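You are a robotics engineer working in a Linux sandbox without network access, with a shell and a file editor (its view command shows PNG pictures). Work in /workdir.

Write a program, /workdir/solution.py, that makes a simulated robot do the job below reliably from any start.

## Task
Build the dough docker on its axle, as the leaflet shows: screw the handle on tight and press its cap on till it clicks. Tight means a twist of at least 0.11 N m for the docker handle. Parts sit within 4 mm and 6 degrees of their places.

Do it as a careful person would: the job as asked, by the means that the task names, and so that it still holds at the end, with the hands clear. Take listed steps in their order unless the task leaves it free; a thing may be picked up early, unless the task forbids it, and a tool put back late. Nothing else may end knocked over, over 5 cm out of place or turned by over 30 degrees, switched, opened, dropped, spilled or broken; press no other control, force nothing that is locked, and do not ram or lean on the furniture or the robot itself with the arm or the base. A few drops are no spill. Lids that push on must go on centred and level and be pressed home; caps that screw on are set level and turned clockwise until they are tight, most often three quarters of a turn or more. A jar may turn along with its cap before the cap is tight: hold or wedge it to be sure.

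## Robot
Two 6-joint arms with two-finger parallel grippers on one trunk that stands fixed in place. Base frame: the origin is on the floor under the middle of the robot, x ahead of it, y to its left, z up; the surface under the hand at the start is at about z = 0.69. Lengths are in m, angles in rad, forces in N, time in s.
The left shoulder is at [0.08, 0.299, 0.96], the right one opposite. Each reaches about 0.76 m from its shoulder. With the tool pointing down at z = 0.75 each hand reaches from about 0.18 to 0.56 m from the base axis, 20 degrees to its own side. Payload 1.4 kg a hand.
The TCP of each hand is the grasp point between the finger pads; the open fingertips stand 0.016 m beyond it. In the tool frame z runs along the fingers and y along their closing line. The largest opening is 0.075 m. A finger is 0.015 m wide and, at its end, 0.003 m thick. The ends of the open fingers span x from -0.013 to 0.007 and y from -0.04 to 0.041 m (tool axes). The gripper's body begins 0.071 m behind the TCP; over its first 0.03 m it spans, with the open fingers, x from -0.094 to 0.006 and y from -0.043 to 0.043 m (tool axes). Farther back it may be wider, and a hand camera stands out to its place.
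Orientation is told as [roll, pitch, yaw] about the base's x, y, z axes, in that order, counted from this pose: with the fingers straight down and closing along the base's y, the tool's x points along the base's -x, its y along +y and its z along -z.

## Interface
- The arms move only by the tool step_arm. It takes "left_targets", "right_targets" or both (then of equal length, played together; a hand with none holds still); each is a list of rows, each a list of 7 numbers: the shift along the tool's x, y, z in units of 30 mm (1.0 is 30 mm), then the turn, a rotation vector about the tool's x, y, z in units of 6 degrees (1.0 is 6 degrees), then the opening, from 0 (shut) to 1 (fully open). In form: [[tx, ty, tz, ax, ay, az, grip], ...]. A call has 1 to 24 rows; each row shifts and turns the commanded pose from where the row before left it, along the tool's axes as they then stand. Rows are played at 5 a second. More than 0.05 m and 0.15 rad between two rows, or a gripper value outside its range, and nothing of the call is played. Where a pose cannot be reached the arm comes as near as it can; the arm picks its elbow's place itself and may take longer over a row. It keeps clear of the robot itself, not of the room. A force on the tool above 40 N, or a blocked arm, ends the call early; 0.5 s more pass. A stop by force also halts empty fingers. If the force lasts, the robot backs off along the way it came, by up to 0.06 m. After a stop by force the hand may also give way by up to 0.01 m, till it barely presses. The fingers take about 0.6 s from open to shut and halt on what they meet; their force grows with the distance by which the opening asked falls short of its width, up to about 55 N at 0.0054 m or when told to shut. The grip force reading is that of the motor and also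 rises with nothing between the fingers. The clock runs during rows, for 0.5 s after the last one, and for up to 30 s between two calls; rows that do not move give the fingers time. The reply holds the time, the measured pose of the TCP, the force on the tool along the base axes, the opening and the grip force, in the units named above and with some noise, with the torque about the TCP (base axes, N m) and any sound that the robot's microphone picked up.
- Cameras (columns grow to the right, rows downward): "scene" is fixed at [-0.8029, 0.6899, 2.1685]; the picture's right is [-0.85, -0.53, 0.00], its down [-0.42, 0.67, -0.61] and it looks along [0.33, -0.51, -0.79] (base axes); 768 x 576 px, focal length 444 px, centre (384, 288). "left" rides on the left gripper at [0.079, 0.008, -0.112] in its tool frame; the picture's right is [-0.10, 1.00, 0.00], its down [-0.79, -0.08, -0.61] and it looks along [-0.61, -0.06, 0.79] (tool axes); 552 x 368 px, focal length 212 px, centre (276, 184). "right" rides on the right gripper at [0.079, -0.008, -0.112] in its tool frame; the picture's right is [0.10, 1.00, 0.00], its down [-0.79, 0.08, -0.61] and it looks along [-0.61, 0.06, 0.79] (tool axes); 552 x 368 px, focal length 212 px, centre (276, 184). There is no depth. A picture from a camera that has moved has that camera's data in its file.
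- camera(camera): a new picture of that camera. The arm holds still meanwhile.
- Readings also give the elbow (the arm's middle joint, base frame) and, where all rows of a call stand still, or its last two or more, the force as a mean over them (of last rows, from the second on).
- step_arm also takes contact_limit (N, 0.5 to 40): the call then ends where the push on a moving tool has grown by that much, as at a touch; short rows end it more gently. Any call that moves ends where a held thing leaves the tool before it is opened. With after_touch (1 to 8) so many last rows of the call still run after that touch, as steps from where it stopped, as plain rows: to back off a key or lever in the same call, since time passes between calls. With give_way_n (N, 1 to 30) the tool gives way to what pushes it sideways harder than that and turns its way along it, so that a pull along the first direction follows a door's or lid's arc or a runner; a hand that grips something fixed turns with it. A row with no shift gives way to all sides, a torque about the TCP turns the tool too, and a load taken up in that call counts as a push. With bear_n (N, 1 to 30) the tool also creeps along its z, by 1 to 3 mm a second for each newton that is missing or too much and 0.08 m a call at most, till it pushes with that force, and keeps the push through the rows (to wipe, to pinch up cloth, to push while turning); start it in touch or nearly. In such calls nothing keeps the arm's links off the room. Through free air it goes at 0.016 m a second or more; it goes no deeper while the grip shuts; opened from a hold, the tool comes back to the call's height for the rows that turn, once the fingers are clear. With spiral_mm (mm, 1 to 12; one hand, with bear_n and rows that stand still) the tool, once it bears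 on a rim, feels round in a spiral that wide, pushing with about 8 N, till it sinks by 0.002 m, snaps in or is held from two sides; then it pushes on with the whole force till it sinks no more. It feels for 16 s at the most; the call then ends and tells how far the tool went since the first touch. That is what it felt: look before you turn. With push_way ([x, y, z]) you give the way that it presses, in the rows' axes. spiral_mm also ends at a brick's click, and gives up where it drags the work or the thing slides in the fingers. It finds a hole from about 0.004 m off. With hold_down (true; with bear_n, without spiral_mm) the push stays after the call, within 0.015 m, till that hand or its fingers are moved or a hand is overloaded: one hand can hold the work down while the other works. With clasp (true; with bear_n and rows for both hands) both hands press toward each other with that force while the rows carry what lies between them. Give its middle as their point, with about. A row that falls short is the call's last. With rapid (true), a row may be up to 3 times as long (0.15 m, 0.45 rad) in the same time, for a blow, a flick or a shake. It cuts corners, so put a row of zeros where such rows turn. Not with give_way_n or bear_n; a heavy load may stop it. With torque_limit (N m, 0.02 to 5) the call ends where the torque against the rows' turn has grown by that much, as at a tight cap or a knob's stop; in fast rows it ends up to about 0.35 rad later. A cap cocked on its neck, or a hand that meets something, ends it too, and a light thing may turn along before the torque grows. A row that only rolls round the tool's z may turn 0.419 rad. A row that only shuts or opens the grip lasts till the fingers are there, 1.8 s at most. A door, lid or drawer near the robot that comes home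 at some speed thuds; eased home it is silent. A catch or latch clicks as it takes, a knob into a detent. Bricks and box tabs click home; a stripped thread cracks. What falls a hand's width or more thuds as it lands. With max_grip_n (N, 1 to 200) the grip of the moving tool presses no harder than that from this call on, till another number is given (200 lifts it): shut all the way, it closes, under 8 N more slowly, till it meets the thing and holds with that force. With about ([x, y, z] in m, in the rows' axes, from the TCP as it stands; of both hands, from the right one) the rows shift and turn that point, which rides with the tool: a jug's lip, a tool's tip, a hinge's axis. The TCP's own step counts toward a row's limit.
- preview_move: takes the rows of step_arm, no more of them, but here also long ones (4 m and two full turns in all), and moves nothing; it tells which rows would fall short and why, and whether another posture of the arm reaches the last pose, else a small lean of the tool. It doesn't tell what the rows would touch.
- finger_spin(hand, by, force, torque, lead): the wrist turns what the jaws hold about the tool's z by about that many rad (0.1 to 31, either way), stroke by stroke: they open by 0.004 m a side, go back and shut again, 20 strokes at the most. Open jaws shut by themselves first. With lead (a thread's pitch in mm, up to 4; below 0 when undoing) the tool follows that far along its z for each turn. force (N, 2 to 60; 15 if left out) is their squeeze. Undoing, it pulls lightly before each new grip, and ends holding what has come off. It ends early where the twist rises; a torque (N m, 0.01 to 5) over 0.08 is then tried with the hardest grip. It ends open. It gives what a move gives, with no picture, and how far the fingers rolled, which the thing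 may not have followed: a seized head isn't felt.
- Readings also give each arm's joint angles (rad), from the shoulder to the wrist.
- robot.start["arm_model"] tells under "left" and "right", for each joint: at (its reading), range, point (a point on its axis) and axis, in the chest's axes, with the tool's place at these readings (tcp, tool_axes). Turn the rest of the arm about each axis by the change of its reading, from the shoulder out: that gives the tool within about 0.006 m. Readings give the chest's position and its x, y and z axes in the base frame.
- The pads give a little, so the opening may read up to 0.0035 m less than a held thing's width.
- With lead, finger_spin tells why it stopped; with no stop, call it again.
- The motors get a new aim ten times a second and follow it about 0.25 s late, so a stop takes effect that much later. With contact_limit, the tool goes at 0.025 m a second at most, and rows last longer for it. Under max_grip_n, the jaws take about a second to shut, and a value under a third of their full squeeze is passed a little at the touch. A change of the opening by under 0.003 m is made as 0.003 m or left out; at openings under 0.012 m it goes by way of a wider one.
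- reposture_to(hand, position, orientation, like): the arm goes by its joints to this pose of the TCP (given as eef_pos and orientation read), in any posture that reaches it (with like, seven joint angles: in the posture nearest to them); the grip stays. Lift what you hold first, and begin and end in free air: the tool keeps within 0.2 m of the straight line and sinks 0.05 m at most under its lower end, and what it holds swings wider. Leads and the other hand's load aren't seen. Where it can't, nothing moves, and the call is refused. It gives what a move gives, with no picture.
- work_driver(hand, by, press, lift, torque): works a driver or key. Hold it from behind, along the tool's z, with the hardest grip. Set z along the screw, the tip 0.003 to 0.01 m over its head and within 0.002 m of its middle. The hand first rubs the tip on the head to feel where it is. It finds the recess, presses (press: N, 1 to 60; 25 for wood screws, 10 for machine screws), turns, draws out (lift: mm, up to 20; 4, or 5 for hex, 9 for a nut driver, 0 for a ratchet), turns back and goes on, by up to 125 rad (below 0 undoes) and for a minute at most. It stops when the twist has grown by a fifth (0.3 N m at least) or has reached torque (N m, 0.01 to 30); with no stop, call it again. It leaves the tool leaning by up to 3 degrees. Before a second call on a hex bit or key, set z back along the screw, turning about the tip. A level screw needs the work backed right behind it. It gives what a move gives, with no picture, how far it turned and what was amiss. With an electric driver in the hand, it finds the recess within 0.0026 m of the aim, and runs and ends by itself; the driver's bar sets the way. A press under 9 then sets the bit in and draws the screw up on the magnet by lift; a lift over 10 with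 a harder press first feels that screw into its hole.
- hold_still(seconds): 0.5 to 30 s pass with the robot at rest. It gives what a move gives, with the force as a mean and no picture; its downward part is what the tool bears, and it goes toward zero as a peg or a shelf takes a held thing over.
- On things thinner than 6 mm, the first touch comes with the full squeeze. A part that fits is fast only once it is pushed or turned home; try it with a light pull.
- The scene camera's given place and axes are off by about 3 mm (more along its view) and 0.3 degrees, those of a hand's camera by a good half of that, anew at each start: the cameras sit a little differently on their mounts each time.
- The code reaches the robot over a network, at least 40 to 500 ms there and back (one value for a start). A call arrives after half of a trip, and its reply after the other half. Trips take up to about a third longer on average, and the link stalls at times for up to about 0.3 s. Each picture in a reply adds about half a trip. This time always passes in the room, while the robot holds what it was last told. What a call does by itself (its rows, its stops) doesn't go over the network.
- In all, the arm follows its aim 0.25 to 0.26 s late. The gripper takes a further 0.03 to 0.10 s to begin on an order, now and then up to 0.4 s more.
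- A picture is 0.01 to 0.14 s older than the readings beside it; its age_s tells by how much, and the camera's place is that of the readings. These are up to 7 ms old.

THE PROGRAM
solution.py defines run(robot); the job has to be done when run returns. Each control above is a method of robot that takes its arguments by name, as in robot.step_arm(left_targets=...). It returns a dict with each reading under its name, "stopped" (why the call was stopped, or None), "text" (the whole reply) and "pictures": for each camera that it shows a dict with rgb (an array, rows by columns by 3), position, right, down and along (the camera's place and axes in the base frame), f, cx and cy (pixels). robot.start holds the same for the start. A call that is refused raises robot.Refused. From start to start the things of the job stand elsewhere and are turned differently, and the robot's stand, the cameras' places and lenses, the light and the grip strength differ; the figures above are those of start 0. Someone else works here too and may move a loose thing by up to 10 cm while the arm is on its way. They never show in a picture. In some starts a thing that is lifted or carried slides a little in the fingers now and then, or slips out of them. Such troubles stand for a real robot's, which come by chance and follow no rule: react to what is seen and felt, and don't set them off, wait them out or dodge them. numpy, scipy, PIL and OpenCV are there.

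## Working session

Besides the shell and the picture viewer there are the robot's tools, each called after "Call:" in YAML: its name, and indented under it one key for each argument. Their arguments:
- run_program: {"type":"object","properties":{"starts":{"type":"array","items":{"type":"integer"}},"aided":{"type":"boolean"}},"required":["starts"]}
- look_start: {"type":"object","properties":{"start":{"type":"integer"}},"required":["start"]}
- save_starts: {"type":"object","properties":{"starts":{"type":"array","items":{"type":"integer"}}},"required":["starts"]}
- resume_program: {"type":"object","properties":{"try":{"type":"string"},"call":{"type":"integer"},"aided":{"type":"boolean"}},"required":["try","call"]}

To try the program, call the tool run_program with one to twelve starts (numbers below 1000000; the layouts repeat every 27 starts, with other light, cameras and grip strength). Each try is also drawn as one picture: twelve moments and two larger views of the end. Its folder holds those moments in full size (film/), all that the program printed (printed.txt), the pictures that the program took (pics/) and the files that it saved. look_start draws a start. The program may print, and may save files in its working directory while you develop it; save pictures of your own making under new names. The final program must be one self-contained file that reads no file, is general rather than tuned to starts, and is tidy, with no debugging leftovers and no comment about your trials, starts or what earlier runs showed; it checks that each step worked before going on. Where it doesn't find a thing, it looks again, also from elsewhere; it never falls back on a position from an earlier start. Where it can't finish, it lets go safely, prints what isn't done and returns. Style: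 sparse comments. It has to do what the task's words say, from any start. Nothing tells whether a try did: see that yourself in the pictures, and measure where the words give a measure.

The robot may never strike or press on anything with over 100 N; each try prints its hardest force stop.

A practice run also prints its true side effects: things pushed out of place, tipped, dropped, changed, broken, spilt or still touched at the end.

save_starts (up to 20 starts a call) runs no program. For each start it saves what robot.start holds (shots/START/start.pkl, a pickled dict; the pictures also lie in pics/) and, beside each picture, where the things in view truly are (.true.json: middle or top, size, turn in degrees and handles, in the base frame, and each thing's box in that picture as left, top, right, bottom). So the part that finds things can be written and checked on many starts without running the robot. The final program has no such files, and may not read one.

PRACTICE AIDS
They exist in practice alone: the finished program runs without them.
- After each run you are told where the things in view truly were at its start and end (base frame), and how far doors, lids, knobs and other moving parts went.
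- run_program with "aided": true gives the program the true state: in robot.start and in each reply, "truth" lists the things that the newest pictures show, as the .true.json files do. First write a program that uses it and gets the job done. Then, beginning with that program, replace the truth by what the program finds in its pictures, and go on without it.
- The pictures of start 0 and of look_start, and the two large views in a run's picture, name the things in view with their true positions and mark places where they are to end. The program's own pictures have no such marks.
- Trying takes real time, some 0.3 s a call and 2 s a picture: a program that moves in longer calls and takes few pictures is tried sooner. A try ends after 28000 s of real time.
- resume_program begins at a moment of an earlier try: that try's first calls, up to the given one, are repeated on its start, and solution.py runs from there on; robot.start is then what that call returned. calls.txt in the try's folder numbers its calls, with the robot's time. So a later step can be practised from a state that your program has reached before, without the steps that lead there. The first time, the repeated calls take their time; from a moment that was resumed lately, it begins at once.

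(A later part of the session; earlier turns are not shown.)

```bash
cd /workdir/dev; cat job.py
```

```text
STACK = ['flange'] + ['wheel', 'spacer'] * 6 + ['wheel', 'flange']
# Opening that the fingers read round each thing, and where it lies between them.
WIDTHS = {'wheel': 0.0328, 'flange': 0.0385, 'spacer': 0.0248, 'cap': 0.0245, 'handle': 0.0253}
PINCH, CLASP = np.array([0.0005, 0, 0.0135]), np.array([-0.004, 0, 0.0])
PERIODS = {'wheel': PIN_PITCH, 'handle': np.pi / 2, 'mounted': np.pi / 2}
SEATED, CROWN = TIP - 0.007, SHOULDER + 0.07
FINGERTIPS, TWIST = np.array([0.003, 0, 0.017]), 0.18


def half(kind):
    return 0.035 if kind == 'handle' else SHAPES[kind][2] / 2


def radius_of(kind):
    return 0.018 if kind == 'handle' else reach_of(kind)


def opening(kind):
    return {'wheel': 0.043, 'handle': 0.052}.get(kind) or WIDTHS[kind] + 0.013


def grip_point(kind):
    return CLASP if kind == 'handle' else PINCH


def snap(kind, yaw, spin):
    """The nearest yaw at which the fingers meet a wheel between its pins, or the handle on its flats."""
    if kind not in PERIODS:
        return yaw
    return yaw + wrap(spin + (kind == 'wheel') * PIN_PITCH / 2 - yaw, PERIODS[kind])


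class Held:
    """A thing in the fingers: its middle and axes in the tool's frame, with its x along the hand's heading."""

    def __init__(self, kind, p, axes):
        self.kind, self.p, self.axes, self.first = kind, p, axes, None

    def balls(self):
        ends = (-0.02, 0.02) if self.kind == 'handle' else (0.0,)
        return np.array([[*(self.p + z * self.axes[:, 2]), radius_of(self.kind)] for z in ends])

    def hull(self):
        return self.p + circle(radius_of(self.kind) + 0.003, (-half(self.kind) - 0.002, half(self.kind) + 0.002)) @ self.axes.T

    def lean(self):
        return np.arctan2(-self.axes[0, 2], -self.axes[2, 2])

    def carry(self, p, yaw):
        """The tool pose that holds the thing level at p, as far as the hand can lean."""
        R = rot([0, 0, yaw]) @ self.axes.T @ rot([0, self.lean() - np.clip(self.lean(), -0.1, 0.72), 0])
        return p - R @ self.p, R


class Eyes:
    """Finds the things and keeps the map of them up to date."""

    SURVEY = [(0.35, 0.27, 1.0, 0, 0.15), (0.1, 0.36, 0.99, 0.4, 0.4), (-0.3, 0.25, 0.98, -0.3, 0.05), (-0.45, 0.36, 0.99, 0.4, 0.4),
              (-0.85, 0.3, 1.0, -0.2, 0.2), (-0.8, 0.4, 1.0, 0.5, 0.45), (-0.4, 0.33, 0.99, -0.6, 0.35)]

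    def __init__(self, arms, room):
        self.arms, self.room, self.map = arms, room, Map(arms)
        self.tip, self.top = None, COLLAR

    def axis(self, z):
        return np.r_[self.tip.p[:2], z]

    def solid(self, picture, mark, spin=None):
        if picture.shows(mark.p) and norm(mark.p - picture.p) < 0.5:
            find = Outline(picture, mark.kind, mark.p, reach=0.008, spin=spin)
            self.note('   solid', mark.kind, find.misfit, find.uv - picture.pixels(mark.p))  #D
            if find.misfit < (0.5 if mark.kind in PERIODS else 0.42):
                return [find]
        return []

    def look(self, arm, target=None, most=6):
        """Take a picture, fit the map to it and return what it shows of each mark."""
        picture = arm.shoot()
        finds, block = [], self.room.block
        if arm.held:
            self.inspect(arm, picture)
            picture.hide(picture.tcp + arm.held.hull() @ picture.tool.T)
        if self.tip:
            finds += self.solid(picture, self.tip, None if self.tip is target else self.tip.spin)
            if self.tip.kind == 'mounted':
                picture.hide(self.axis(0) + circle(0.02, (SHOULDER, CROWN + 0.012)))
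            if self.top > COLLAR:
                picture.hide(self.axis(0) + circle(PIN_RADIUS + 0.003, (COLLAR - 0.002, self.top + 0.002)))
            finds += self.solid(picture, block, block.spin)
            picture.hide(self.axis(0) + circle(0.008, (BLOCK, TIP + 0.002)))
            picture.hide(block.p + square(0.039, 0.001, (0.001, -0.043)) @ rot([0, 0, block.spin]).T)
        for mark in self.map.of('handle'):
            finds += self.solid(picture, mark, None if mark is target else mark.spin)
        parts = find_parts(picture, most, target.p if target else None)
        if target and target.kind in SHAPES:
            find = Find(picture, target.kind, target.p, reach=0.009)
            self.note('   target', find.misfit, find.misfit < 5 and (find.plausible(0.88), find.uv - picture.pixels(target.p)))  #D
            if find.plausible(0.88):
                parts = [find] + [f for f in parts if norm(f.p - find.p) > 0.015]
        finds += [f for f in parts if self.tip or f.misfit < 0.64]
        pairs = self.map.match(picture, finds)
        for i, find in enumerate(finds):
            if i not in pairs and find.kind in SHAPES and find.misfit < 0.64:
                pairs[i] = self.map.add(find.kind, find.p)
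                self.note('   new', find.kind, find.p, find.misfit)  #D
        for i, mark in pairs.items():
            self.map.record(picture, mark, finds[i])
        self.map.keep(picture)
        self.note('look', arm.side, len(finds), len(pairs), picture.error.std() if pairs else '')  #D
        return {mark: finds[i] for i, mark in pairs.items()}

    def inspect(self, arm, picture):
        """Measure how the thing lies in the fingers now."""
        held, p, R = arm.held, picture.tcp, picture.tool
        if held.kind == 'handle':
            start, axes = held.first or (held.p, held.axes)
            find = Outline(picture, 'handle', p + R @ start, R @ axes, reach=0.02, spin=0.0, hinge=R[:, 1])
        else:
            find = Find(picture, held.kind, p + R @ held.p, R @ held.axes, spin=PIN_PITCH / 2)
            full = Find(picture, held.kind, p + R @ held.p, R @ held.axes, reach=0.01, depth=True, hinge=R[:, 1])  #D
            self.note('   full', full.misfit, ((full.p - p) @ R - held.p) @ held.axes * 1e3, turn_of(held.axes.T @ R.T @ full.up)[1], full.spin)  #D
        self.note('   held', find.misfit, ((find.p - p) @ R - held.p) @ held.axes * 1e3, turn_of(held.axes.T @ R.T @ find.up)[1], find.spin, 'w', arm.width, self.truth(find.p))  #D
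        held.p, held.axes = (find.p - p) @ R, R.T @ find.up
        if held.kind == 'wheel':
            held.axes = held.axes @ rot([0, 0, wrap(find.spin - PIN_PITCH / 2, PIN_PITCH)])
        held.first = held.first or (held.p, held.axes)

    def stacked(self, arm, kind, below):
        """Whether this part now lies on top of the stack."""
        picture, top = arm.shoot(), self.top + 2 * half(kind)
        if 'spacer' in (kind, below):
            ring = circle(0.009, [0], 24)
            ring = self.axis(top if kind == 'spacer' else self.top) + ring[ring @ (picture.p - self.axis(top)) > 0]
            blue = np.mean(picture.warmth_at(ring) < -0.24)
            self.note('stacked', kind, blue, self.truth(self.axis(top - half(kind))))  #D
            return (blue > 0.4) == (kind == 'spacer')
        picture.hide(self.axis(0) + circle(0.0055, (top, TIP)))
        find = Find(picture, kind, self.axis(top - half(kind)), reach=0.003)
        self.note('stacked', kind, find.misfit, (find.p - self.tip.p)[:2] * 1e3, self.truth(self.axis(top - half(kind))))  #D
        return find.misfit < 0.88 and norm((find.p - self.tip.p)[:2]) < 0.005

    def mounted(self, arm, bottom):
        """Whether the handle stands on the axle; from now on it marks the axis."""
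        old = self.tip
        self.tip = self.map.add('mounted', self.axis(bottom + 0.035), (0.003, 0.003, 0.001))
        old.here = False
        if self.tip in self.look(arm, self.tip):
            self.room.posts['axle'] = (self.tip.p, 0.018, CROWN + 0.005)
            return True
        self.tip.here, self.tip, old.here = False, old, True
        return False

    def survey(self):
        for arm in self.arms:
            self.room.travel(arm, np.r_[arm.q[0], Room.TUCKED, 1.57, 0])
            self.room.park(arm)
        for arm, side in zip(self.arms, (1, -1)):
            for bearing, out, z, turn, lean in self.SURVEY:
                q = arm.solve(np.r_[(arm.base + out * heading(side * bearing))[:2], z], tool(side * (bearing + turn), lean))
                if q is not None:
                    self.room.travel(arm, q)
                    self.look(arm, most=40)
            self.room.park(arm)
        self.map.adjust(2)
        pictures = self.map.pictures
        block = self.locate(pictures, 'block', *scan(pictures, 'rod', BLOCK, circle(0.03, [0], 6)))
        self.tip = block and self.locate(pictures, 'tip', np.r_[block.p[:2], TIP], 1.0)
        if not self.tip:
            raise Trouble('the axle was not found')
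        self.room.block = block
        self.room.posts['axle'] = (self.tip.p, 0.012, TIP)
        self.find_handle(pictures)

    def locate(self, pictures, kind, p, score):
        """A new mark for a solid, if the pictures agree on it."""
        finds = [(picture, Outline(picture, kind, p, reach=0.008, spin=0.0 if kind == 'tip' else None))
                 for picture in pictures if score > 0.05 and picture.shows(p) and norm(p - picture.p) < 0.55]
        self.note('locate', kind, p, score, [(round(float(f.misfit), 2), *map(float, (f.p - p)[:2].round(3))) for _, f in finds])  #D
        finds = [(picture, f) for picture, f in finds if f.misfit < (0.5 if kind == 'handle' else 0.42)]
        if len(finds) < 2:
            return None
        mark = self.map.add(kind, p)
        for picture, find in finds:
            self.map.record(picture, mark, find)
        mark.spin = np.angle(sum(np.exp(4j * f.spin) for _, f in finds)) / 4
        self.map.adjust(3)
        return mark

    def find_handle(self, pictures):
        taken = [(m.p, 0.06 if m.kind == 'block' else 0.022) for m in self.map.marks if m.here]
        mark = self.locate(pictures, 'handle', *scan(pictures, 'handle', BOARD + 0.035, np.outer([-0.025, 0, 0.02], UP), taken))
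        if mark:
            self.room.posts['handle'] = (mark.p, 0.018, BOARD + 0.07)

    def view(self, arm, p, turn=0.0):
        """Look at a place from near by, if this arm can."""
        bearing = np.arctan2(*(p - arm.base)[1::-1])
        for distance, lean, aside in itertools.product((0.25, 0.35), (0.15, 0.3, 0.45, 0.6), (turn, turn + 0.5, turn - 0.5)):
            R = tool(bearing + aside, lean)
            q = arm.solve(p - distance * tool(bearing + aside, lean + 0.3)[:, 2] - R @ arm.eye, R)
            if q is not None and self.room.clearance(arm, q) > 0.025:
                self.room.park(self.arms[arm is self.arms[0]])
                self.room.travel(arm, q)
                return self.look(arm, most=40)
        return None

    def search(self, kind, near):
        """Look for a thing that is not in the map, beginning near this place."""
        block = self.room.block
        places = [np.r_[block.p[:2], BOARD] + rot([0, 0, block.spin]) @ [x, y, 0] for x in (-0.1, 0.13) for y in (-0.36, -0.14, 0.14, 0.36)]
        for p in [np.r_[near[:2], BOARD]] + sorted(places, key=lambda p: norm(p - near)):
            count = len(self.map.pictures)
            for turn in (0.4, -0.4):
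                for arm in sorted(self.arms, key=lambda a: norm(p - a.base)):
                    if self.view(arm, p, turn) is not None:
                        break
            if kind == 'handle':
                self.find_handle(self.map.pictures[count:])
            if self.map.of(kind):
                return
        raise Trouble(f'no {kind} was found')

    def forget(self, mark):
        mark.here = False
        self.room.posts.pop(mark.kind, None)


class Job:
    """The steps of the leaflet. The left hand builds; either hand brings things within its reach."""

    def __init__(self, robot):
        self.robot = robot
        self.left, self.right = self.arms = [Arm(robot, 'left'), Arm(robot, 'right')]
        self.room = Room(self.arms)
        self.eyes = Eyes(self.arms, self.room)
        self.map, self.staged, self.lost = self.eyes.map, None, None
        self.note = self.eyes.note = robot.note  #D
        self.eyes.truth = self.truth = robot.truth_near  #D

    def leeway(self, arm, kind, p, R, lift, but=None):
        """How much room the open hand has from a pose over the board straight up, and the posture at the top."""
        low = arm.solve(p, R)
        high = low if low is None else arm.solve(p + lift * UP, R, low)
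        if high is None:
            return -1.0, None
        gaps = [self.room.gaps(arm, q, opening(kind), ['handle'] * (kind == 'handle')) for q in (low, high)]
        gap = np.minimum(gaps[0][0], gaps[1][0])
        balls = hand_balls(opening(kind))
        centres = p + balls[:, :3] @ R.T
        for mark in self.map.marks:
            if mark.here and mark is not but and mark.kind in SHAPES:
                beside = norm(centres[:, :2] - mark.p[:2]) - reach_of(mark.kind)
                gap[:len(balls)] = np.minimum(gap[:len(balls)], outside(beside, centres[:, 2] - BOARD - 0.012) - balls[:, 3] + 0.004)
        gap[:6] += 0.008
        sight = np.linspace(p + R @ grip_point(kind), p + R @ arm.eye, 8)[1:]
        return min(gap.min(), gaps[0][1][6:len(balls)].min() + 0.008, self.room.fixed(sight, ['handle']).min() + 0.006), high

    def stance(self, arm, mark, lean):
        """The yaw with the most room for taking a thing at this lean."""
        bearing, best = np.arctan2(*(mark.p - arm.base)[1::-1]), (-1.0, None)
        for yaw in dict.fromkeys(round(snap(mark.kind, bearing + 0.16 * k, mark.spin), 4) for k in sorted(range(-12, 13), key=abs)):
            R = tool(yaw, lean)
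            gap = self.leeway(arm, mark.kind, mark.p - R @ grip_point(mark.kind), R, 0.055, mark)[0]
            best = max(best, (gap, yaw), key=lambda b: b[0])
            if gap > 0.02:
                break
        return best

    def plan(self, mark):
        """The arm, yaw and lean with which to take a thing, or None."""
        left, right, lean = self.left, self.right, self.lean_for(mark.kind)
        options = [(left, lean), (left, lean + 0.1), (right, 0.4), (left, 0.3), (left, 0.6), (right, 0.55), (right, 0.25),
                   (left, 0.7), (left, 0.15), (right, 0.7), (left, 0.0), (right, 0.1)]
        best = (0.008, None)
        for arm, lean in options:
            gap, yaw = self.stance(arm, mark, lean)
            best = max(best, (gap, (arm, yaw, lean)), key=lambda b: b[0])
            if gap > 0.016:
                break
        self.note('plan', mark.kind, mark.p, best[0], best[1] and (best[1][0].side, *map(float, best[1][1:])))  #D
        return best[1]

    def over_axle(self, held):
        """A yaw at which the left hand can do its work on the axle with this grip, or None."""
        arm, eyes = self.left, self.eyes
        if not 0 < held.lean() < 0.7:
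            return None
        bearing = np.arctan2(*(eyes.tip.p - arm.base)[1::-1])
        if held.kind == 'handle':
            yaws, turns, heights = bearing + np.pi / 4 + np.array([0, -0.15, 0.15, -0.3]), (0.15, -0.8, -1.75), (TIP + 0.06, TIP + 0.02)
        else:
            yaws = [snap('wheel', bearing - 0.25, self.room.block.spin) + k * PIN_PITCH for k in (0, 1, -1)]
            turns, heights = (0,), (TIP + 0.1, TIP + 0.05) if held.kind == 'cap' else (TIP + 0.035, TIP - 0.065)
        for yaw in yaws:
            postures = (arm.solve(*held.carry(eyes.axis(z), yaw + turn)) for z in heights for turn in turns)
            if all(q is not None and self.room.gaps(arm, q, 0.06, ['axle', 'stack'])[0].min() > 0.012 for q in postures):
                return yaw
        return None

    def lean_for(self, kind):
        for lean in (0.4, 0.47, 0.54, 0.61):
            if self.over_axle(Held(kind, grip_point(kind), tool(0, lean - 0.04).T)) is not None:
                return lean
        return 0.65

    def sight(self, arm, mark):
        """Where the thing lies as seen from the hand."""
        find = self.eyes.look(arm, mark).get(mark)
        if not find:
            self.eyes.forget(mark)
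            self.lost = mark.p
            raise Trouble(f'the {mark.kind} is not where it was')
        return self.map.pictures[-1].hit(find.uv, mark.p[2])

    def straddle(self, arm, mark, yaw, lean):
        """Bring the open fingers down round a thing; on a wheel they come to rest between the pins."""
        kind, point = mark.kind, grip_point(mark.kind)
        p, height = self.sight(arm, mark), 0.008 if kind == 'wheel' else 0.002
        R = tool(snap(kind, yaw, mark.spin), lean)
        for z in (0.018, height + 0.002):
            arm.glide(p - R @ point + z * UP, R, step=0.004 + z / 4)
            self.note('down', (arm.place_of(point) - p) * 1e3, arm.force)  #D
            arm.centre(point, p + z * UP, 0.002)
        p = self.sight(arm, mark)
        for _ in range(3):
            arm.centre(point, p + height * UP)
            self.note('centred', (arm.place_of(point) - p) * 1e3, arm.force, 'yaw', snap(kind, arm.yaw(), mark.spin) - arm.yaw(), arm.band * 1e3, self.truth(p))  #D
            if kind == 'wheel':
                arm.nudge(p + 0.0015 * UP - arm.place_of(point), pressing=True)
                self.note('pressed', (arm.place_of(point) - p) * 1e3, arm.force)  #D
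            if norm((arm.place_of(point) - p)[:2]) < 0.0022:
                break
        return p

    def pick(self, arm, mark, yaw, lean):
        kind, R = mark.kind, tool(yaw, lean)
        self.room.park(self.arms[arm is self.left])
        arm.grip = opening(kind) / OPENING
        self.room.travel(arm, arm.solve(mark.p - R @ grip_point(kind) + 0.055 * UP, R))
        p = self.straddle(arm, mark, yaw, lean)
        arm.jaws(0, max_grip_n=35)
        self.note('shut', arm.width, (arm.place_of(grip_point(kind)) - p) * 1e3, arm.force)  #D
        if abs(arm.width - WIDTHS[kind]) > 0.002:
            mark.failures += 1
            raise Trouble(f'the {kind} was not gripped well')
        self.eyes.forget(mark)
        at, R = arm.pose()
        arm.held = Held(kind, (p - at) @ R * [1, 0, 1], R.T @ rot([0, 0, arm.yaw()]))
        arm.move(at + 0.055 * UP, R)
        self.eyes.look(arm)

    def free_spots(self, near):
        """Places on the board that are clear of all things, the handiest first."""
        block = self.room.block
        grid = np.mgrid[-0.14:0.141:0.02, -0.38:0.381:0.02, 0:1].reshape(3, -1).T @ rot([0, 0, block.spin]).T
        spots = grid + np.r_[block.p[:2], BOARD]
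        for mark in self.map.marks:
            if mark.here:
                spots = spots[norm((spots - mark.p)[:, :2]) > {'block': 0.13, 'wheel': 0.085}.get(mark.kind, 0.07)]
        cost = norm(spots - near) + 2 * np.abs(norm((spots - self.left.base)[:, :2]) - 0.4)
        return spots[np.argsort(cost)]

    def put(self, arm):
        """Set the held thing down where the left hand can take it well."""
        held = arm.held
        lean = self.lean_for(held.kind)
        for spot in self.free_spots(arm.pose()[0])[:150]:
            p = spot + half(held.kind) * UP
            yaw = np.arctan2(*(p - arm.base)[1::-1])
            gap, q = self.leeway(arm, held.kind, *held.carry(p, yaw), 0.045)
            mark = Mark(held.kind, p, 0)
            mark.spin = yaw + (held.kind == 'wheel') * PIN_PITCH / 2
            if gap > 0.02 and self.stance(self.left, mark, lean)[0] > 0.02:
                break
        else:
            raise Trouble('no free place to set a thing down')
        self.note('put', p, yaw)  #D
        self.room.travel(arm, q)
        self.eyes.look(arm)
        arm.glide(*held.carry(p, yaw), step=0.005, pressing=True)
        self.note('set', (arm.pose()[0] + arm.pose()[1] @ held.p - p) * 1e3, arm.force)  #D
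        at, R = arm.pose()
        self.staged = self.map.add(held.kind, np.r_[(at + R @ held.p)[:2], p[2]], (0.004, 0.004, 2e-4))
        self.staged.spin = mark.spin
        arm.release(opening(held.kind))
        arm.move(at + 0.06 * UP, R)
        if held.kind == 'handle':
            self.room.posts['handle'] = (self.staged.p, 0.018, BOARD + 0.07)
        self.sight(arm, self.staged)

    def fetch(self, kind):
        """Get a thing of this kind into the left hand; returns the yaw for the work on the axle."""
        for _ in range(3):
            if not self.map.of(kind):
                self.eyes.search(kind, self.eyes.tip.p if self.lost is None else self.lost)
            mark = min(self.map.of(kind), key=lambda m: (m.failures, m is not self.staged, norm(m.p - self.eyes.tip.p)))
            plan = self.plan(mark)
            if not plan:
                mark.failures += 1
                raise Trouble(f'a {kind} cannot be reached')
            arm = plan[0]
            self.pick(arm, mark, *plan[1:])
            yaw = self.over_axle(arm.held) if arm is self.left else None
            if yaw is not None:
                return yaw
            self.put(arm)
        raise Trouble(f'the {kind} could not be brought to the axle')

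    def hover(self, yaw, z, aside):
        """Hold the thing centred on the axle with its underside just over this height."""
        arm, eyes, held = self.left, self.eyes, self.left.held
        low = z + half(held.kind) + 0.005
        q = arm.solve(*held.carry(eyes.axis(low + 0.025), yaw))
        if q is None:
            raise Trouble('the axle is out of reach')
        if norm(arm.place_of(held.p) - eyes.axis(low)) > 0.04:
            self.room.travel(arm, q)
        else:
            arm.move(*held.carry(eyes.axis(low + 0.025), yaw))
        eyes.look(arm)
        aim = eyes.axis(low) + aside * heading(yaw)
        arm.move(*held.carry(aim, yaw), step=0.005)
        eyes.look(arm)
        miss = arm.centre(held.p, aim)
        self.note('hover', miss * 1e3, aim, eyes.tip.p)  #D
        return aim

    def lower(self, aim):
        """Take the held thing straight down; returns by how much it stays above the aim."""
        arm = self.left
        R = arm.pose()[1]
        arm.glide(aim - R @ arm.held.p, R, step=0.004, pressing=True)
        self.note('lower', aim[2], (arm.place_of(arm.held.p) - aim) * 1e3, arm.force)  #D
        return (arm.place_of(arm.held.p) - aim)[2]

    def mate(self, yaw, top, depth, slack):
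        """Slip the held thing this deep over the top of the axle."""
        for aside in (0, 0.0025, -0.0025, 0.005, -0.005):
            aim = self.hover(yaw, top, aside) - (0.005 + depth) * UP
            if self.lower(aim) < slack:
                return aim
        raise Trouble(f'the {self.left.held.kind} does not go on')

    def back_off(self, width):
        """Let go and draw the hand back from the axle."""
        arm = self.left
        arm.release(width)
        p, R = arm.pose()
        if norm((p - self.eyes.tip.p)[:2]) < 0.035:
            arm.move(p - 0.05 * heading(arm.yaw()) + 0.015 * UP, R)

    def thread(self, kind, below):
        arm, eyes = self.left, self.eyes
        yaw = self.fetch(kind)
        depth = max(eyes.top + half(kind) + 0.006, TIP - 0.062)
        try:
            self.lower(np.r_[self.mate(yaw, TIP, 0.01, 0.005)[:2], depth])
            self.back_off(opening(kind))
        except Dropped as trouble:
            self.note('DROPPED', trouble, arm.place_of(PINCH))  #D
            self.lost = trouble.place
            self.back_off(opening(kind))
            R = tool(yaw, self.lean_for(kind))
            self.room.travel(arm, arm.solve(eyes.axis(depth + 0.015) - 0.05 * heading(yaw) - R @ PINCH, R))
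        if not eyes.stacked(arm, kind, below):
            raise Trouble(f'the {kind} is not on the axle')
        eyes.top += 2 * half(kind)
        self.room.posts['stack'] = (eyes.tip.p, PIN_RADIUS, eyes.top)

    def swing(self, grip, z, yaw, **options):
        """Take the hand round the axle to this yaw; False where the twist stops it."""
        arm = self.left
        path, start = [arm.q], arm.yaw()
        for turn in np.linspace(0, wrap(yaw - start), int(abs(wrap(yaw - start)) / 0.09) + 2)[1:]:
            path.append(arm.solve(*grip.carry(self.eyes.axis(z), start + turn), path[-1]))
            if path[-1] is None:
                raise Trouble('the hand cannot go round the axle')
        return arm.follow(path[1:], rest=2, **options)

    def seat_handle(self):
        arm = self.left
        yaw = self.fetch('handle')
        self.mate(yaw, TIP, TIP - SEATED + 0.002, 0.0055)
        self.swing(arm.held, arm.place_of(arm.held.p)[2] - 0.001, yaw - np.pi / 2, pressing=True, torque_limit=TWIST)
        self.note('first stroke', arm.place_of(arm.held.p), arm.yaw(), arm.force, arm.torque)  #D
        self.back_off(opening('handle'))
        if not self.eyes.mounted(arm, SEATED):
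            self.lost = self.eyes.tip.p
            raise Trouble('the handle did not stay on the axle')
        self.note('seated', self.eyes.tip.p, self.eyes.tip.spin, self.truth(self.eyes.tip.p))  #D

    def tighten(self):
        arm, eyes = self.left, self.eyes
        grip = Held('handle', CLASP, tool(0, self.lean_for('handle')).T)
        first, z, stops = self.over_axle(grip), SEATED + 0.034, 0
        if first is None:
            raise Trouble('the hand cannot go round the axle')
        yaw = snap('handle', first - np.pi / 4 + 0.15, eyes.tip.spin)
        p, R = grip.carry(eyes.axis(z), yaw)
        arm.grip = opening('handle') / OPENING
        self.room.travel(arm, arm.solve(p - 0.05 * heading(yaw) + 0.015 * UP, R))
        arm.move(p, R)
        for _ in range(40):
            arm.centre(CLASP, eyes.axis(z), 0.003)
            arm.jaws(0, max_grip_n=35)
            if abs(arm.width - WIDTHS['handle']) > 0.003:
                raise Trouble('the handle was not gripped well')
            start = arm.yaw()
            free = self.swing(grip, z, min(first - np.pi / 2, start - 0.3), pressing=True, torque_limit=TWIST)
            stops = 0 if free else stops + 1 if start - arm.yaw() < 0.2 else 1
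            self.note('stroke', start, arm.yaw(), stops, (arm.place_of(CLASP) - eyes.axis(z)) * 1e3, arm.width, arm.force, arm.torque)  #D
            arm.release(opening('handle'))
            if stops == 2:
                break
            self.swing(grip, z, snap('handle', first - np.pi / 4 + 0.15, arm.yaw()))
        else:
            raise Trouble('the handle does not get tight')
        self.back_off(opening('handle'))
        if not eyes.mounted(arm, SHOULDER):
            raise Trouble('the handle is not seen on the axle')
        self.note('tight', eyes.tip.p, eyes.tip.spin, self.truth(eyes.tip.p))  #D

    def fit_cap(self):
        arm = self.left
        yaw = self.fetch('cap')
        self.mate(yaw, CROWN, 0.008, 0.0055)
        self.clicks = arm.clicks
        arm.push(15)
        self.note('pushed', arm.clicks - self.clicks, arm.place_of(arm.held.p), arm.force)  #D
        self.back_off(opening('cap'))
        picture = arm.shoot()  #D
        self.note('cap', self.truth(self.eyes.axis(CROWN)))  #D
        self.room.posts['axle'] = (self.eyes.tip.p, 0.018, CROWN + 0.006)

    def press_cap(self):
        arm, eyes = self.left, self.eyes
        tips = Held('cap', FINGERTIPS, tool(0, self.lean_for('cap')).T)
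        for force in (15, 19, 23):
            if arm.clicks > self.clicks:
                return
            p, R = tips.carry(eyes.axis(CROWN + 0.012), self.over_axle(tips))
            arm.grip = 0.0
            self.room.travel(arm, arm.solve(p + 0.02 * UP, R))
            eyes.look(arm)
            arm.move(p, R, step=0.005)
            arm.centre(FINGERTIPS, eyes.axis(CROWN + 0.01))
            arm.push(force)
            self.note('pressed', arm.clicks - self.clicks, arm.place_of(FINGERTIPS), arm.force)  #D
            arm.move(p + 0.02 * UP, R)
        if arm.clicks == self.clicks:
            raise Trouble('the cap did not click')

    def recover(self):
        """Get both hands empty and into free air."""
        for arm in self.arms:
            p, R = arm.pose()
            close = self.eyes.tip and norm((p - self.eyes.tip.p)[:2]) < 0.035
            if arm.held:
                if close and p[2] < TIP + 0.05:
                    arm.move(np.r_[p[:2], TIP + 0.06], R)
                self.put(arm)
            elif close:
                self.back_off(0.055)
            elif p[2] < BOARD + 0.06:
                arm.release(max(arm.width + 0.01, 0.04))
                arm.move(p + 0.055 * UP, R)

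    def attempt(self, step, *what):
        for tries in range(8):
            try:
                if tries:
                    self.recover()
                return step(*what)
            except Trouble as trouble:
                self.note('TROUBLE', trouble)  #D
                last = trouble
                if isinstance(trouble, Dropped):
                    self.lost = trouble.place
        raise last

    def build(self):
        self.eyes.survey()
        for m in self.map.marks: self.note(m.kind, m.hits, m.p, m.spin, self.truth(m.p))  #D
        for kind, below in zip(STACK, [None] + STACK):
            self.attempt(self.thread, kind, below)
        for step in (self.seat_handle, self.tighten, self.fit_cap, self.press_cap):
            self.attempt(step)
        for arm in self.arms:
            self.room.park(arm)


def run(robot):
    robot = Rec(robot)  #D
    job = Job(robot)
    try:
        job.build()
    except Trouble as trouble:
        print(f'Not done: {trouble}.')
    except Exception:  #D
        import traceback; robot.note(traceback.format_exc())  #D
    robot.note('END'); robot.save(); print(' ' * 2500)  #D
```

```bash
cd /workdir; cat dev/replay.py dev/harness.py dev/pics.py /tmp/fr.py /tmp/t6.py /tmp/dbg2.py; ls runs; ls runs/016_start2
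```

```text
"""replay.py RUN [upto]: runs solution.py against the logged replies (as long as the calls agree)."""
import sys,pickle,numpy as np,cv2
class End(BaseException): pass
class Replay:
    class Refused(Exception): pass
    def __init__(s,run,upto=1e9):
        s.L=pickle.load(open(run+'/log.pkl','rb')); s.start=s.L[0][2]; s.i=0; s.upto=upto; s.extra=0
    def __getattr__(s,n):
        def kind(n,kw):
            if n!='step_arm': return n
            side='left' if 'left_targets' in kw else 'right'
            return side+('move' if np.abs(np.array(kw[side+'_targets'])[:,:6]).max()>0 else 'jaws')
        def g(**kw):
            want=kind(n,kw)
            if s.i+1>=len(s.L) or s.i>=s.upto: raise End('end of log')
            if want.endswith('move') and kind(*s.L[s.i+1][:2])!=want:
                s.extra=s.__dict__.get('extra',0)+1
                if s.extra>12: raise End('diverged at %d'%s.i)
                return [r for m,k,r in s.L[1:s.i+1] if m=='step_arm'][-1]
            s.extra=0; s.i+=1
            while kind(*s.L[s.i][:2])!=want and kind(*s.L[s.i][:2]).endswith('move'): s.i+=1
            m,k,r=s.L[s.i]
            if kind(m,k)!=want: raise End('call %d differs: %s, logged %s'%(s.i,want,kind(m,k)))
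            r=dict(r)
            if r.get('pictures'): r['pictures']={a:dict(c,rgb=cv2.imdecode(c['rgb'],1)) for a,c in r['pictures'].items()}
            return r
        return g
def load(src='/workdir/solution.py'):
    G={'__name__':'sol'}; exec(compile(open(src).read(),src,'exec'),G); G['Rec'].save=lambda s:None; return G
if __name__=='__main__':
    import os,glob
    run=glob.glob('/workdir/runs/%s*'%sys.argv[1])[0]; os.chdir('/tmp'); G=load()
    try: G['run'](Replay(run,int(sys.argv[2]) if len(sys.argv)>2 else 1e9))
    except End as e: print(e)
"""Pictures of a logged run with a map fitted to them and tied to the truth."""
import sys,pickle,glob,os,time
sys.path.insert(0,'/workdir/dev')
from crops import *
exec(''.join(open('/workdir/dev/%s.py'%n).read() for n in('core','map','vis','solid')))
NM={'pin wheel':'wheel','spacer ring':'spacer','end flange':'flange','handle cap':'cap','docker handle':'handle','docker axle':'axle'}
np.set_printoptions(precision=4,suppress=True,linewidth=200)
class Rb: pass
def pictures(run):
    L=pickle.load(open(glob.glob('/workdir/runs/%s*'%run)[0]+'/log.pkl','rb'))
    rb=Rb(); rb.start=L[0][2]; arms=[Arm(rb,'left'),Arm(rb,'right')]; out=[]
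    for i,(n,kw,r) in enumerate(L):
        if n=='camera' and kw['camera']!='scene':
            a=arms[kw['camera']=='right']; c=r['pictures'][a.side]
            rb.camera=lambda camera:{'pictures':{camera:dict(c,rgb=cv2.imdecode(c['rgb'],1))}}
            p=a.shoot(); p.i=i; p.width=a.width; p.truth=[dict(t,kind=NM[t['name']]) for t in r.get('truth') or [] if t['name'] in NM]; out.append(p)
        elif n!='start' and 'left_eef_pos' in r or n!='start' and 'right_eef_pos' in r:
            for a in arms:
                if a.side+'_targets' in kw or kw.get('hand')==a.side: a.read(r)
    return arms,out
def calibrated(run):
    f='/tmp/cal_%s.pkl'%run; arms,P=pictures(run)
    if os.path.exists(f): th=pickle.load(open(f,'rb'))
    else:
        M=Map(arms)
        for p in P:
            p.place()
            for t in p.truth:
                c=np.array(t['centre'])
                if t['kind'] in SHAPES and c[2]<0.712 and not any(norm(m.p-c)<0.0015 for m in M.marks):
                    for m in M.marks:
                        if norm(m.p-c)<0.015: m.here=False
                    c[2]=BOARD+SHAPES[t['kind']][2]/2; M.add(t['kind'],c,(4e-4,4e-4,2e-4))
            F=[f for f in find_parts(p) if p.width>0.045 or norm(f.uv-p.pixels(p.tcp))>45]
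            for k,m in M.match(p,F).items(): p.seen.append((m,F[k].uv,0.15+0.6*F[k].misfit))
            M.pictures.append(p); M.adjust(2)
        M.adjust(3); th=[a.theta for a in arms]; pickle.dump(th,open(f,'wb'))
    for a,t in zip(arms,th): a.theta=t
    for p in P: p.place()
    return arms,P
def outline(p,f):
    if isinstance(f,Outline): return f.samples[:,:2],(255,0,0)
    pts=[]
    for c in f.layers:
        m=cv2.resize(c,None,fx=4,fy=4)>0.5; e=m&~cv2.erode(m.astype(np.uint8),np.ones((3,3))).astype(bool)
        pts.append((np.argwhere(e)[::7,::-1]+0.5)/4-0.5+f.patch.uv[0,0])
    return np.vstack(pts),(255,0,0)
"""pics.py RUN out cols scale l,t,r,b calls...: montage of logged pictures (turned upright)."""
import sys,pickle,glob,cv2,numpy as np
run=glob.glob('/workdir/runs/%s*'%sys.argv[1])[0]; L=pickle.load(open(run+'/log.pkl','rb'))
cols=int(sys.argv[3]); sc=float(sys.argv[4]); l,t,r,b=map(int,sys.argv[5].split(',')); ims=[]; ids=[]
for a in sys.argv[6:]:
    if '-' in a: x,y=map(int,a.split('-')); ids+=range(x,min(y+1,len(L)))
    else: ids.append(int(a))
for i in ids:
    if L[i][0]!='camera': continue
    for k,c in L[i][2]['pictures'].items():
        im=cv2.imdecode(c['rgb'],1)[t:b,l:r][::-1,::-1,::-1]
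        im=cv2.resize(np.ascontiguousarray(im),None,fx=sc,fy=sc,interpolation=cv2.INTER_CUBIC)
        cv2.putText(im,'%d%s'%(i,k[0]),(3,14),0,0.5,(0,255,255),1); ims.append(im)
while len(ims)%cols: ims.append(ims[0]*0)
cv2.imwrite(sys.argv[2],np.vstack([np.hstack(ims[i:i+cols]) for i in range(0,len(ims),cols)]))
import sys; sys.path.insert(0,'/workdir/dev')
from harness import *
def track(run,side='left'):
    L=pickle.load(open(glob.glob('/workdir/runs/%s*'%run)[0]+'/log.pkl','rb'))
    rb=Rb(); rb.start=L[0][2]; a=Arm(rb,side); out=[]
    p,R=a.chain(a.q)[:2]; qc=a.q.copy()
    for i,(n,kw,r) in enumerate(L):
        if n=='step_arm' and side+'_targets' in kw:
            C=[qc]; q0=a.q.copy()
            for row in kw[side+'_targets']:
                p=p+R@np.array(row[:3])*0.03; R=R@rot(np.array(row[3:6])*np.radians(6))
                qc=a.invert(p,R,qc,a.chain,-0.1)[0]; C.append(qc)
            a.read(r)
            out.append(dict(i=i,C=np.array(C),q0=q0,q=a.q.copy(),F=a.force,stop=r['stopped'],kw={k:v for k,v in kw.items() if 'targets' not in k},t=r['clock']))
            if r['stopped'] or 'bear_n' in kw: p,R=a.chain(a.q)[:2]; qc=a.q.copy()
    return a,out
if __name__=='__main__':
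    np.set_printoptions(precision=1,suppress=True,linewidth=220,formatter={'float':lambda x:'%6.1f'%x})
    a,T=track(sys.argv[1])
    for t in T:
        if int(sys.argv[2])<=t['i']<=int(sys.argv[3]):
            print('%3d'%t['i'],len(t['C'])-1,'dc',(t['C'][-1]-t['C'][0])*1e3,'dq',(t['q']-t['q0'])*1e3,'c-q',(t['C'][-1]-t['q'])*1e3,'Fz %.0f'%t['F'][2],'STOP'*bool(t['stop']))
import sys; sys.path.insert(0,'/tmp')
from fr import *
a,T=track(sys.argv[1],sys.argv[2]); np.set_printoptions(precision=3,suppress=True,linewidth=200)
for t in T:
    if int(sys.argv[3])<=t['i']<=int(sys.argv[4]):
        print(t['i'],'q0',t['q0'],a.chain(t['q0'])[0])
        for c in t['C'][::2]: print('     ',c,a.chain(c)[0])
        print('   end',t['q'],a.chain(t['q'])[0],t['F'])
import sys; sys.path.insert(0,'/workdir/dev')
from replay import *
import os,glob,time
os.chdir('/tmp'); run=glob.glob('/workdir/runs/%s*'%sys.argv[1])[0]; G=load(run+'/solution.py'); np.set_printoptions(precision=3,suppress=True,linewidth=200)
F=G['Find']; old=F.plausible; W=G['warmth']
def pl(s,limit=0.78):
    r=old(s,limit)
    if limit>0.8 and s.misfit<5: print(s.kind,round(s.misfit,2),s.colour,s.ground,round(float(W(s.colour)),2),round(float(W(s.ground)),2),r)
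    return r
F.plausible=pl
J=G['Job']
def put(s,arm):
    held=arm.held; lean=s.lean_for(held.kind); print('lean',lean,held.lean())
    sp=s.free_spots(arm.pose()[0]); print(len(sp))
    for spot in sp:
        p=spot+G['half'](held.kind)*G['UP']; yaw=np.arctan2(*(p-arm.base)[1::-1])
        gap,q=s.leeway(arm,held.kind,*held.carry(p,yaw),0.045)
        if gap>0: print(p,round(gap,3),s.stance(s.left,G['Mark'](held.kind,p,0),lean))
    raise End()
J.put=put
t=time.time()
try: G['run'](Replay(run))
except End as e: print(e)
print(time.time()-t)
003_start0
004_start0
005_start0
005_start1
005_start3
006_start0
007_start0
008_start0
009_start1
010_start27
011_start27
012_start27
013_start27
014_start1
015_start0
015_start1
016_start1
016_start2
016_start3
016_start4
calls.txt
film
film.png
log.pkl
notes.txt
pics
printed.txt
solution.py
```

View /workdir/start0/pics/000_scene.png

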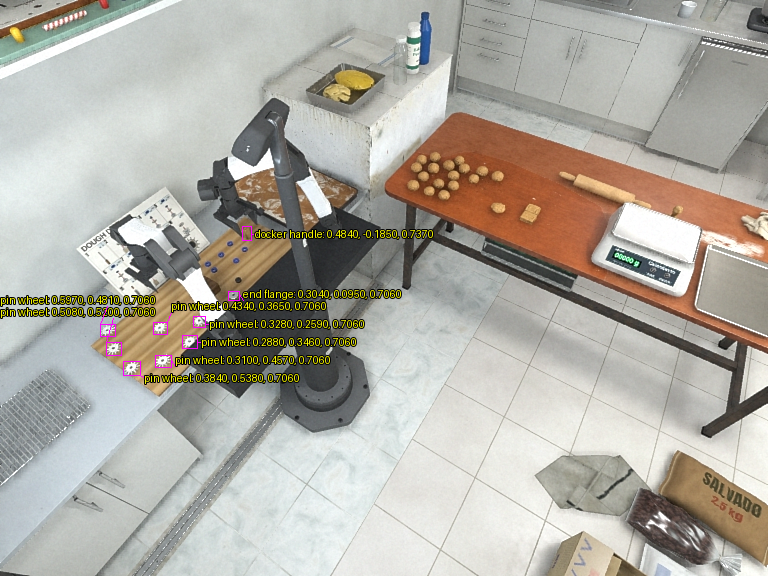

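```bash
cd /workdir/runs; grep -v -E "solid|look |   new|   full" 016_start2/notes.txt | cut -c1-200 | head -120
```

```text
[38] locate block [0.462 0.042 0.747] 0.16 [(0.35, -0.001, -0.004), (0.31, -0.004, -0.002), (0.33, -0.003, -0.004), (0.32, -0.004, -0.004), (0.31, -0.004, -0.004), (0.29, -0.003, -0.004), (0.48, -0.00
[38] locate tip [0.4619 0.0384 0.919 ] 1.0 [(0.41, 0.002, -0.01), (0.41, 0.003, -0.001), (0.43, -0.015, 0.024), (0.39, 0.003, 0.001), (0.4, 0.0, -0.001), (0.39, -0.001, -0.004)]
[38] locate handle [ 0.531 -0.288  0.737] 0.1097 [(0.49, 0.0, -0.001), (0.44, 0.001, -0.002), (0.39, -0.0, -0.001), (0.43, 0.004, -0.0), (0.43, 0.001, 0.001)]
[38] wheel 3 [0.3814 0.3183 0.7065] 0.4624 TRUE wheel d=[-102.6   53.3    0.5] yaw 63.0 tilt 0
[38] wheel 3 [0.4036 0.2367 0.7065] 0.3986 TRUE wheel d=[-80.4 -28.3   0.5] yaw 63.0 tilt 0
[38] wheel 4 [0.4555 0.4219 0.7065] 0.4072 TRUE wheel d=[-96.5  15.9   0.5] yaw -74.0 tilt 0
[38] wheel 6 [0.4888 0.2631 0.7065] 0.0396 TRUE wheel d=[ 4.8 -1.9  0.5] yaw 63.0 tilt 0
[38] wheel 4 [0.5578 0.4033 0.7065] 0.2934 TRUE wheel d=[ 5.8 -2.7  0.5] yaw -74.0 tilt 0
[38] flange 8 [0.3564 0.0735 0.7064] 0.0 TRUE flange d=[ 2.4 -1.5  0.4] yaw -90.0 tilt 0
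[38] wheel 8 [0.5751 0.1117 0.7065] 0.0957 TRUE wheel d=[ 3.1 -3.3  0.5] yaw -24.0 tilt 0
[38] wheel 2 [0.2865 0.1629 0.7065] 0.0945 TRUE wheel d=[ 3.5 -0.1  0.5] yaw -143.0 tilt 0
[38] cap 10 [ 0.4291 -0.1036  0.7081] 0.0 TRUE cap d=[ 2.1 -2.6  0.1] yaw -176.0 tilt 0
[38] spacer 9 [ 0.518  -0.0643  0.706 ] 0.0 TRUE ring d=[ 2.  -3.3  0. ] yaw 167.0 tilt 0
[38] spacer 8 [ 0.4802 -0.1532  0.706 ] 0.0 TRUE ring d=[ 1.2 -3.2  0. ] yaw 80.0 tilt 0
[38] spacer 9 [ 0.5711 -0.0738  0.706 ] 0.0 TRUE ring d=[ 2.1 -3.8 -0. ] yaw -56.0 tilt 0
[38] spacer 8 [ 0.5607 -0.1439  0.706 ] 0.0 TRUE ring d=[ 1.7 -3.9  0. ] yaw -22.0 tilt 0
[38] flange 4 [ 0.3556 -0.0065  0.7065] 0.0 TRUE flange d=[ 1.6 -1.5  0.5] yaw 148.0 tilt 0
[38] spacer 7 [ 0.4945 -0.2237  0.706 ] 0.0 TRUE ring d=[ 0.5 -3.7  0. ] yaw 114.0 tilt 0
[38] spacer 5 [ 0.5746 -0.2143  0.706 ] 0.0 TRUE ring d=[ 0.6 -4.3 -0. ] yaw 12.0 tilt 0
[38] block 9 [0.4615 0.038  0.7469] -0.004 TRUE ring d=[-54.5  99.   40.9] yaw 167.0 tilt 0
[38] tip 5 [0.4624 0.0372 0.919 ] 0.0 TRUE ring d=[-53.6  98.2 213. ] yaw 167.0 tilt 0
[38] handle 5 [ 0.533  -0.2886  0.737 ] 0.0518 TRUE handle d=[-1.  -3.6 -0. ] yaw -90.0 tilt 0
[38] plan flange [0.3564 0.0735 0.7064] 0.0413 ('left', -0.6522, 0.4)
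[41]    target 0.5469 (np.True_, array([0.1588, 1.8141]))
[42] down [ 0.5137 -2.1158 19.2412] [-0.9  0.8  1.2]
[44] down [ 2.8534 -2.1682  7.1563] [0.1 0.6 1.1]
[46]    target 0.5062 (np.True_, array([-0.4973, -1.3417]))
[49] centred [0.8399 0.3263 2.0642] [ 1.2 -0.4 -0.6] yaw 0.0 [ 3.5777 18.6782 10.4147 14.7025 12.5029 12.781 ] TRUE flange d=[ 2.2 -1.6  0.4] yaw -90.0 tilt 0
[50] shut 0.0389 [ 0.3998 -0.089   2.047 ] [ 1.8 -0.6  1.3]
[53]    held 0.6359 [ 1.7501  0.7402 -0.    ] 0.0 0.2618 w 0.0389 TRUE flange d=[ 2.6 -2.  -0.8] yaw -90.0 tilt 0
[56]    held 0.7182 [-0.1862  0.1291  0.    ] 0.0 0.2618 w 0.0389 TRUE flange d=[ 5.  -1.8 -1.2] yaw -99.0 tilt 1
[58]    held 0.7289 [-0.0664 -0.1766  0.    ] 0.0 0.2618 w 0.0389 TRUE flange d=[ 3.6 -2.2 -1.1] yaw -98.0 tilt 1
[59] hover 0.358 [0.4631 0.0373 0.9285] [0.4631 0.0373 0.919 ]
[60] lower 0.9135 [-0.3799  1.1125  0.8811] [0.7 0.5 0.7]
[61] lower 0.857 [0.8479 0.0302 1.8005] [-0.9  0.4  1.3]
[64] stacked flange 0.5793 [-1.48    0.6603] TRUE flange d=[ 4.1 -2.7  0. ] yaw -99.0 tilt 0
[64] plan wheel [0.5758 0.1114 0.7065] 0.0401 ('left', -0.164, 0.4)
[67]    target 0.3812 (np.True_, array([-4.5752, -0.5227]))
[68] down [ 4.2911  1.6452 20.5289] [0.4 0.6 1.2]
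[71] down [ 2.5311 -0.32   13.7455] [-2.6  0.7  1.3]
[73]    target 0.536 (np.True_, array([ 4.2842, -1.3024]))
[82] centred [-0.211   0.3909  7.9483] [ 2.3 -1.4 -0.9] yaw 0.0146 [ 5.0576 23.5858  9.     14.2713 11.0889 12.211 ] TRUE wheel d=[ 4.9 -2.4  0.5] yaw -25.0 tilt 0
[83] pressed [-0.286   0.459   7.2654] [-1.5 -0.2  0. ]
[84] shut 0.0 [ 1.3867 -0.0376  8.558 ] [-2.3  1.7  0.6]
[84] TROUBLE the wheel was not gripped well
[86] plan wheel [0.4041 0.2366 0.7065] 0.0383 ('left', -0.3868, 0.4)
[89]    target 0.3693 (np.True_, array([1.1294, 0.5773]))
[90] down [-2.3152 -1.158  16.6478] [1.  0.4 0.1]
[92] down [-2.8722  0.1915  7.9162] [-0.2 -0.5  0. ]
[94]    target 0.5471 (np.True_, array([-0.35  ,  1.2243]))
[96] centred [-0.6491  0.3406  7.6778] [-1.8  0.7  1.3] yaw -0.0021 [ 4.6312 22.7898  9.     12.322  10.7022 11.2007] TRUE wheel d=[ 5.6 -2.1  0.6] yaw -7.0 tilt 0
[97] pressed [0.9827 0.1687 3.1667] [-1.7  0.5  2. ]
[98] shut 0.0328 [ 3.1857 -0.2733  4.5792] [-1.7  0.1  2.6]
[100]    held 0.5651 [ 2.4751  0.5687 -0.    ] 0.0 0.2554 w 0.0328 TRUE wheel d=[ 5.2 -0.8  0.1] yaw -7.0 tilt 1
[103]    held 0.664 [-0.4708 -0.0535  0.    ] 0.0 0.2642 w 0.0328 TRUE wheel d=[ 4.2 -2.4  0.5] yaw -29.0 tilt 1
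[105]    held 0.6581 [ 0.135  -0.3105  0.    ] 0.0 0.2537 w 0.0328 TRUE wheel d=[ 3.6 -3.9  0.6] yaw -30.0 tilt 1
[110] hover 0.4504 [0.463  0.0362 0.9285] [0.4628 0.0358 0.919 ]
[111] lower 0.9135 [-1.3143  1.0015 -1.1267] [ 0.3 -1.5  1.8]
[112] lower 0.857 [-1.6494  2.5077 -0.4391] [0.2 0.  0.3]
[115] stacked wheel 0.5019 [ 0.6854 -1.0699] TRUE wheel d=[ 3.8 -3.2  0. ] yaw -27.0 tilt 0
[115] plan spacer [ 0.5178 -0.0659  0.706 ] 0.0175 ('left', -0.0342, 0.5)
[118]    target 0.5517 (np.True_, array([0.4847, 0.5036]))
[119] down [ 4.4844 -6.6167 19.83  ] [-3.5  2.4  0.6]
[122] down [-4.2296  4.6031  3.8966] [-2.   0.9  0.1]
[127]    target 0.5515 (np.True_, array([0.802 , 0.9737]))
[136] centred [-2.2367  1.3943  1.0055] [-1.5  0.9  4.6] yaw 0.0 [ 4.0172 27.6685 14.8914 10.7231 11.5301 10.8578] TRUE ring d=[ 2.6 -4.1  0.1] yaw 167.0 tilt 0
[145] centred [-2.3007  1.4138  1.2237] [-2.1  1.3  4.4] yaw 0.0 [ 4.0172 27.6685 14.8914 10.7231 11.5301 10.8578] TRUE ring d=[ 2.6 -4.1  0.1] yaw 167.0 tilt 0
[154] centred [-2.1907  1.2708  1.4218] [-1.7  1.   4.8] yaw 0.0 [ 4.0172 27.6685 14.8914 10.7231 11.5301 10.8578] TRUE ring d=[ 2.6 -4.1  0.1] yaw 167.0 tilt 0
[155] shut 0.0248 [-2.5574  0.9205  1.0287] [-1.3  0.8  5. ]
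[155] TROUBLE a place is out of reach
[155] put [0.4417 0.1775 0.706 ] -0.3101
[156] TEXT step_arm left hand out of reach, approached as far as the arm can: row 8 (row 8: the arm is stretched; short by 0.011 m and 0.017 rad)
[157] STOP step_arm stopped in row 21 (left hand): the arm was blocked (hand on something outside); the commanded pose is now the measured one
[157] TEXT step_arm stops so far: 1 | stopped in row 21 (left hand): the arm was blocked (hand on something outside); the commanded pose is now the measured one
[157] TROUBLE the arm was stopped
[158] TEXT step_arm stops so far: 1
[159] TEXT step_arm stops so far: 1
[160] TEXT step_arm stops so far: 1
[160] put [0.4417 0.1775 0.706 ] -0.3101
[161] TEXT step_arm stops so far: 1
[162] TEXT step_arm stops so far: 1
[163]    held 0.6389 [-0.5918  0.9634 -0.    ] 0.0 0.2618 w 0.0248 TRUE ring d=[ 4.3 -1.3 -0.1] yaw 152.0 tilt 1
[164] TEXT step_arm stops so far: 1
[164] set [-0.1647  1.1851  1.0231] [-0.2  0.1  0.4]
[165] TEXT step_arm stops so far: 1
[166] TEXT step_arm stops so far: 1
[167]    target 0.4955 (np.True_, array([-1.2402, -0.6984]))
[167] plan spacer [0.4413 0.1786 0.706 ] 0.0472 ('left', -0.3078, 0.4)
[168] TEXT step_arm stops so far: 1
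[169]    target 0.5392 (np.True_, array([ 0.7265, -0.108 ]))
[170] TEXT step_arm stops so far: 1
[170] down [-3.0586 -0.935  18.2732] [-0.4 -0.7  0.9]
[171] TEXT step_arm stops so far: 1
[172] TEXT step_arm stops so far: 1
[173] TEXT step_arm stops so far: 1
[173] down [-1.6305  1.0259  3.016 ] [0.1 0.2 0.7]
[174]    target 0.6004 (np.True_, array([0.6124, 0.7282]))
[175] TEXT step_arm stops so far: 1
[176] TEXT step_arm stops so far: 1
[177] TEXT step_arm stops so far: 1
[178] TEXT step_arm stops so far: 1
[178] centred [0.5465 0.3107 2.1456] [-1.5 -0.5  0.4] yaw 0.0 [ 3.7941 26.3607 13.5876 13.9838 11.5301 10.8578] TRUE ring d=[ 5.1 -2.3  0. ] yaw 152.0 tilt 0
[179] TEXT step_arm stops so far: 1
[179] shut 0.0248 [ 2.0867 -0.0587  2.3278] [-0.7 -0.2  0.9]
[180] TEXT step_arm stops so far: 1
[181]    held 0.703 [0.0327 0.8153 0.    ] 0.0 0.2618 w 0.0248 TRUE ring d=[ 3.6 -3.  -0.1] yaw 152.0 tilt 0
[182] TEXT step_arm stops so far: 1
[183] TEXT step_arm stops so far: 1
[184]    held 0.6124 [0.9114 0.0374 0.    ] 0.0 0.2618 w 0.0248 TRUE ring d=[ 4.8 -2.8  0.4] yaw 125.0 tilt 1
[185] TEXT step_arm stops so far: 1
[186]    held 0.5856 [-0.4382  0.0193 -0.    ] 0.0 0.2618 w 0.0248 TRUE ring d=[ 4.7 -2.6 -0.1] yaw 125.0 tilt 1
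[187] TEXT step_arm stops so far: 1
[187] hover 0.8404 [0.463  0.0368 0.928 ] [0.4628 0.0368 0.919 ]
[188] TEXT step_arm stops so far: 1
[188] lower 0.913 [-0.0788 -0.448   2.8572] [ 2.8 -1.8  0.8]
[189] TEXT step_arm stops so far: 1
[189] lower 0.857 [ 0.6761 -0.1637  2.2428] [-0.1  0.3  1.2]
[190] TEXT step_arm heard: thud | stops so far: 1
[191] TEXT step_arm stops so far: 1
[192] stacked spacer 0.0833 TRUE wheel d=[ 44.8 -54.2   8.5] yaw -16.0 tilt 0
```

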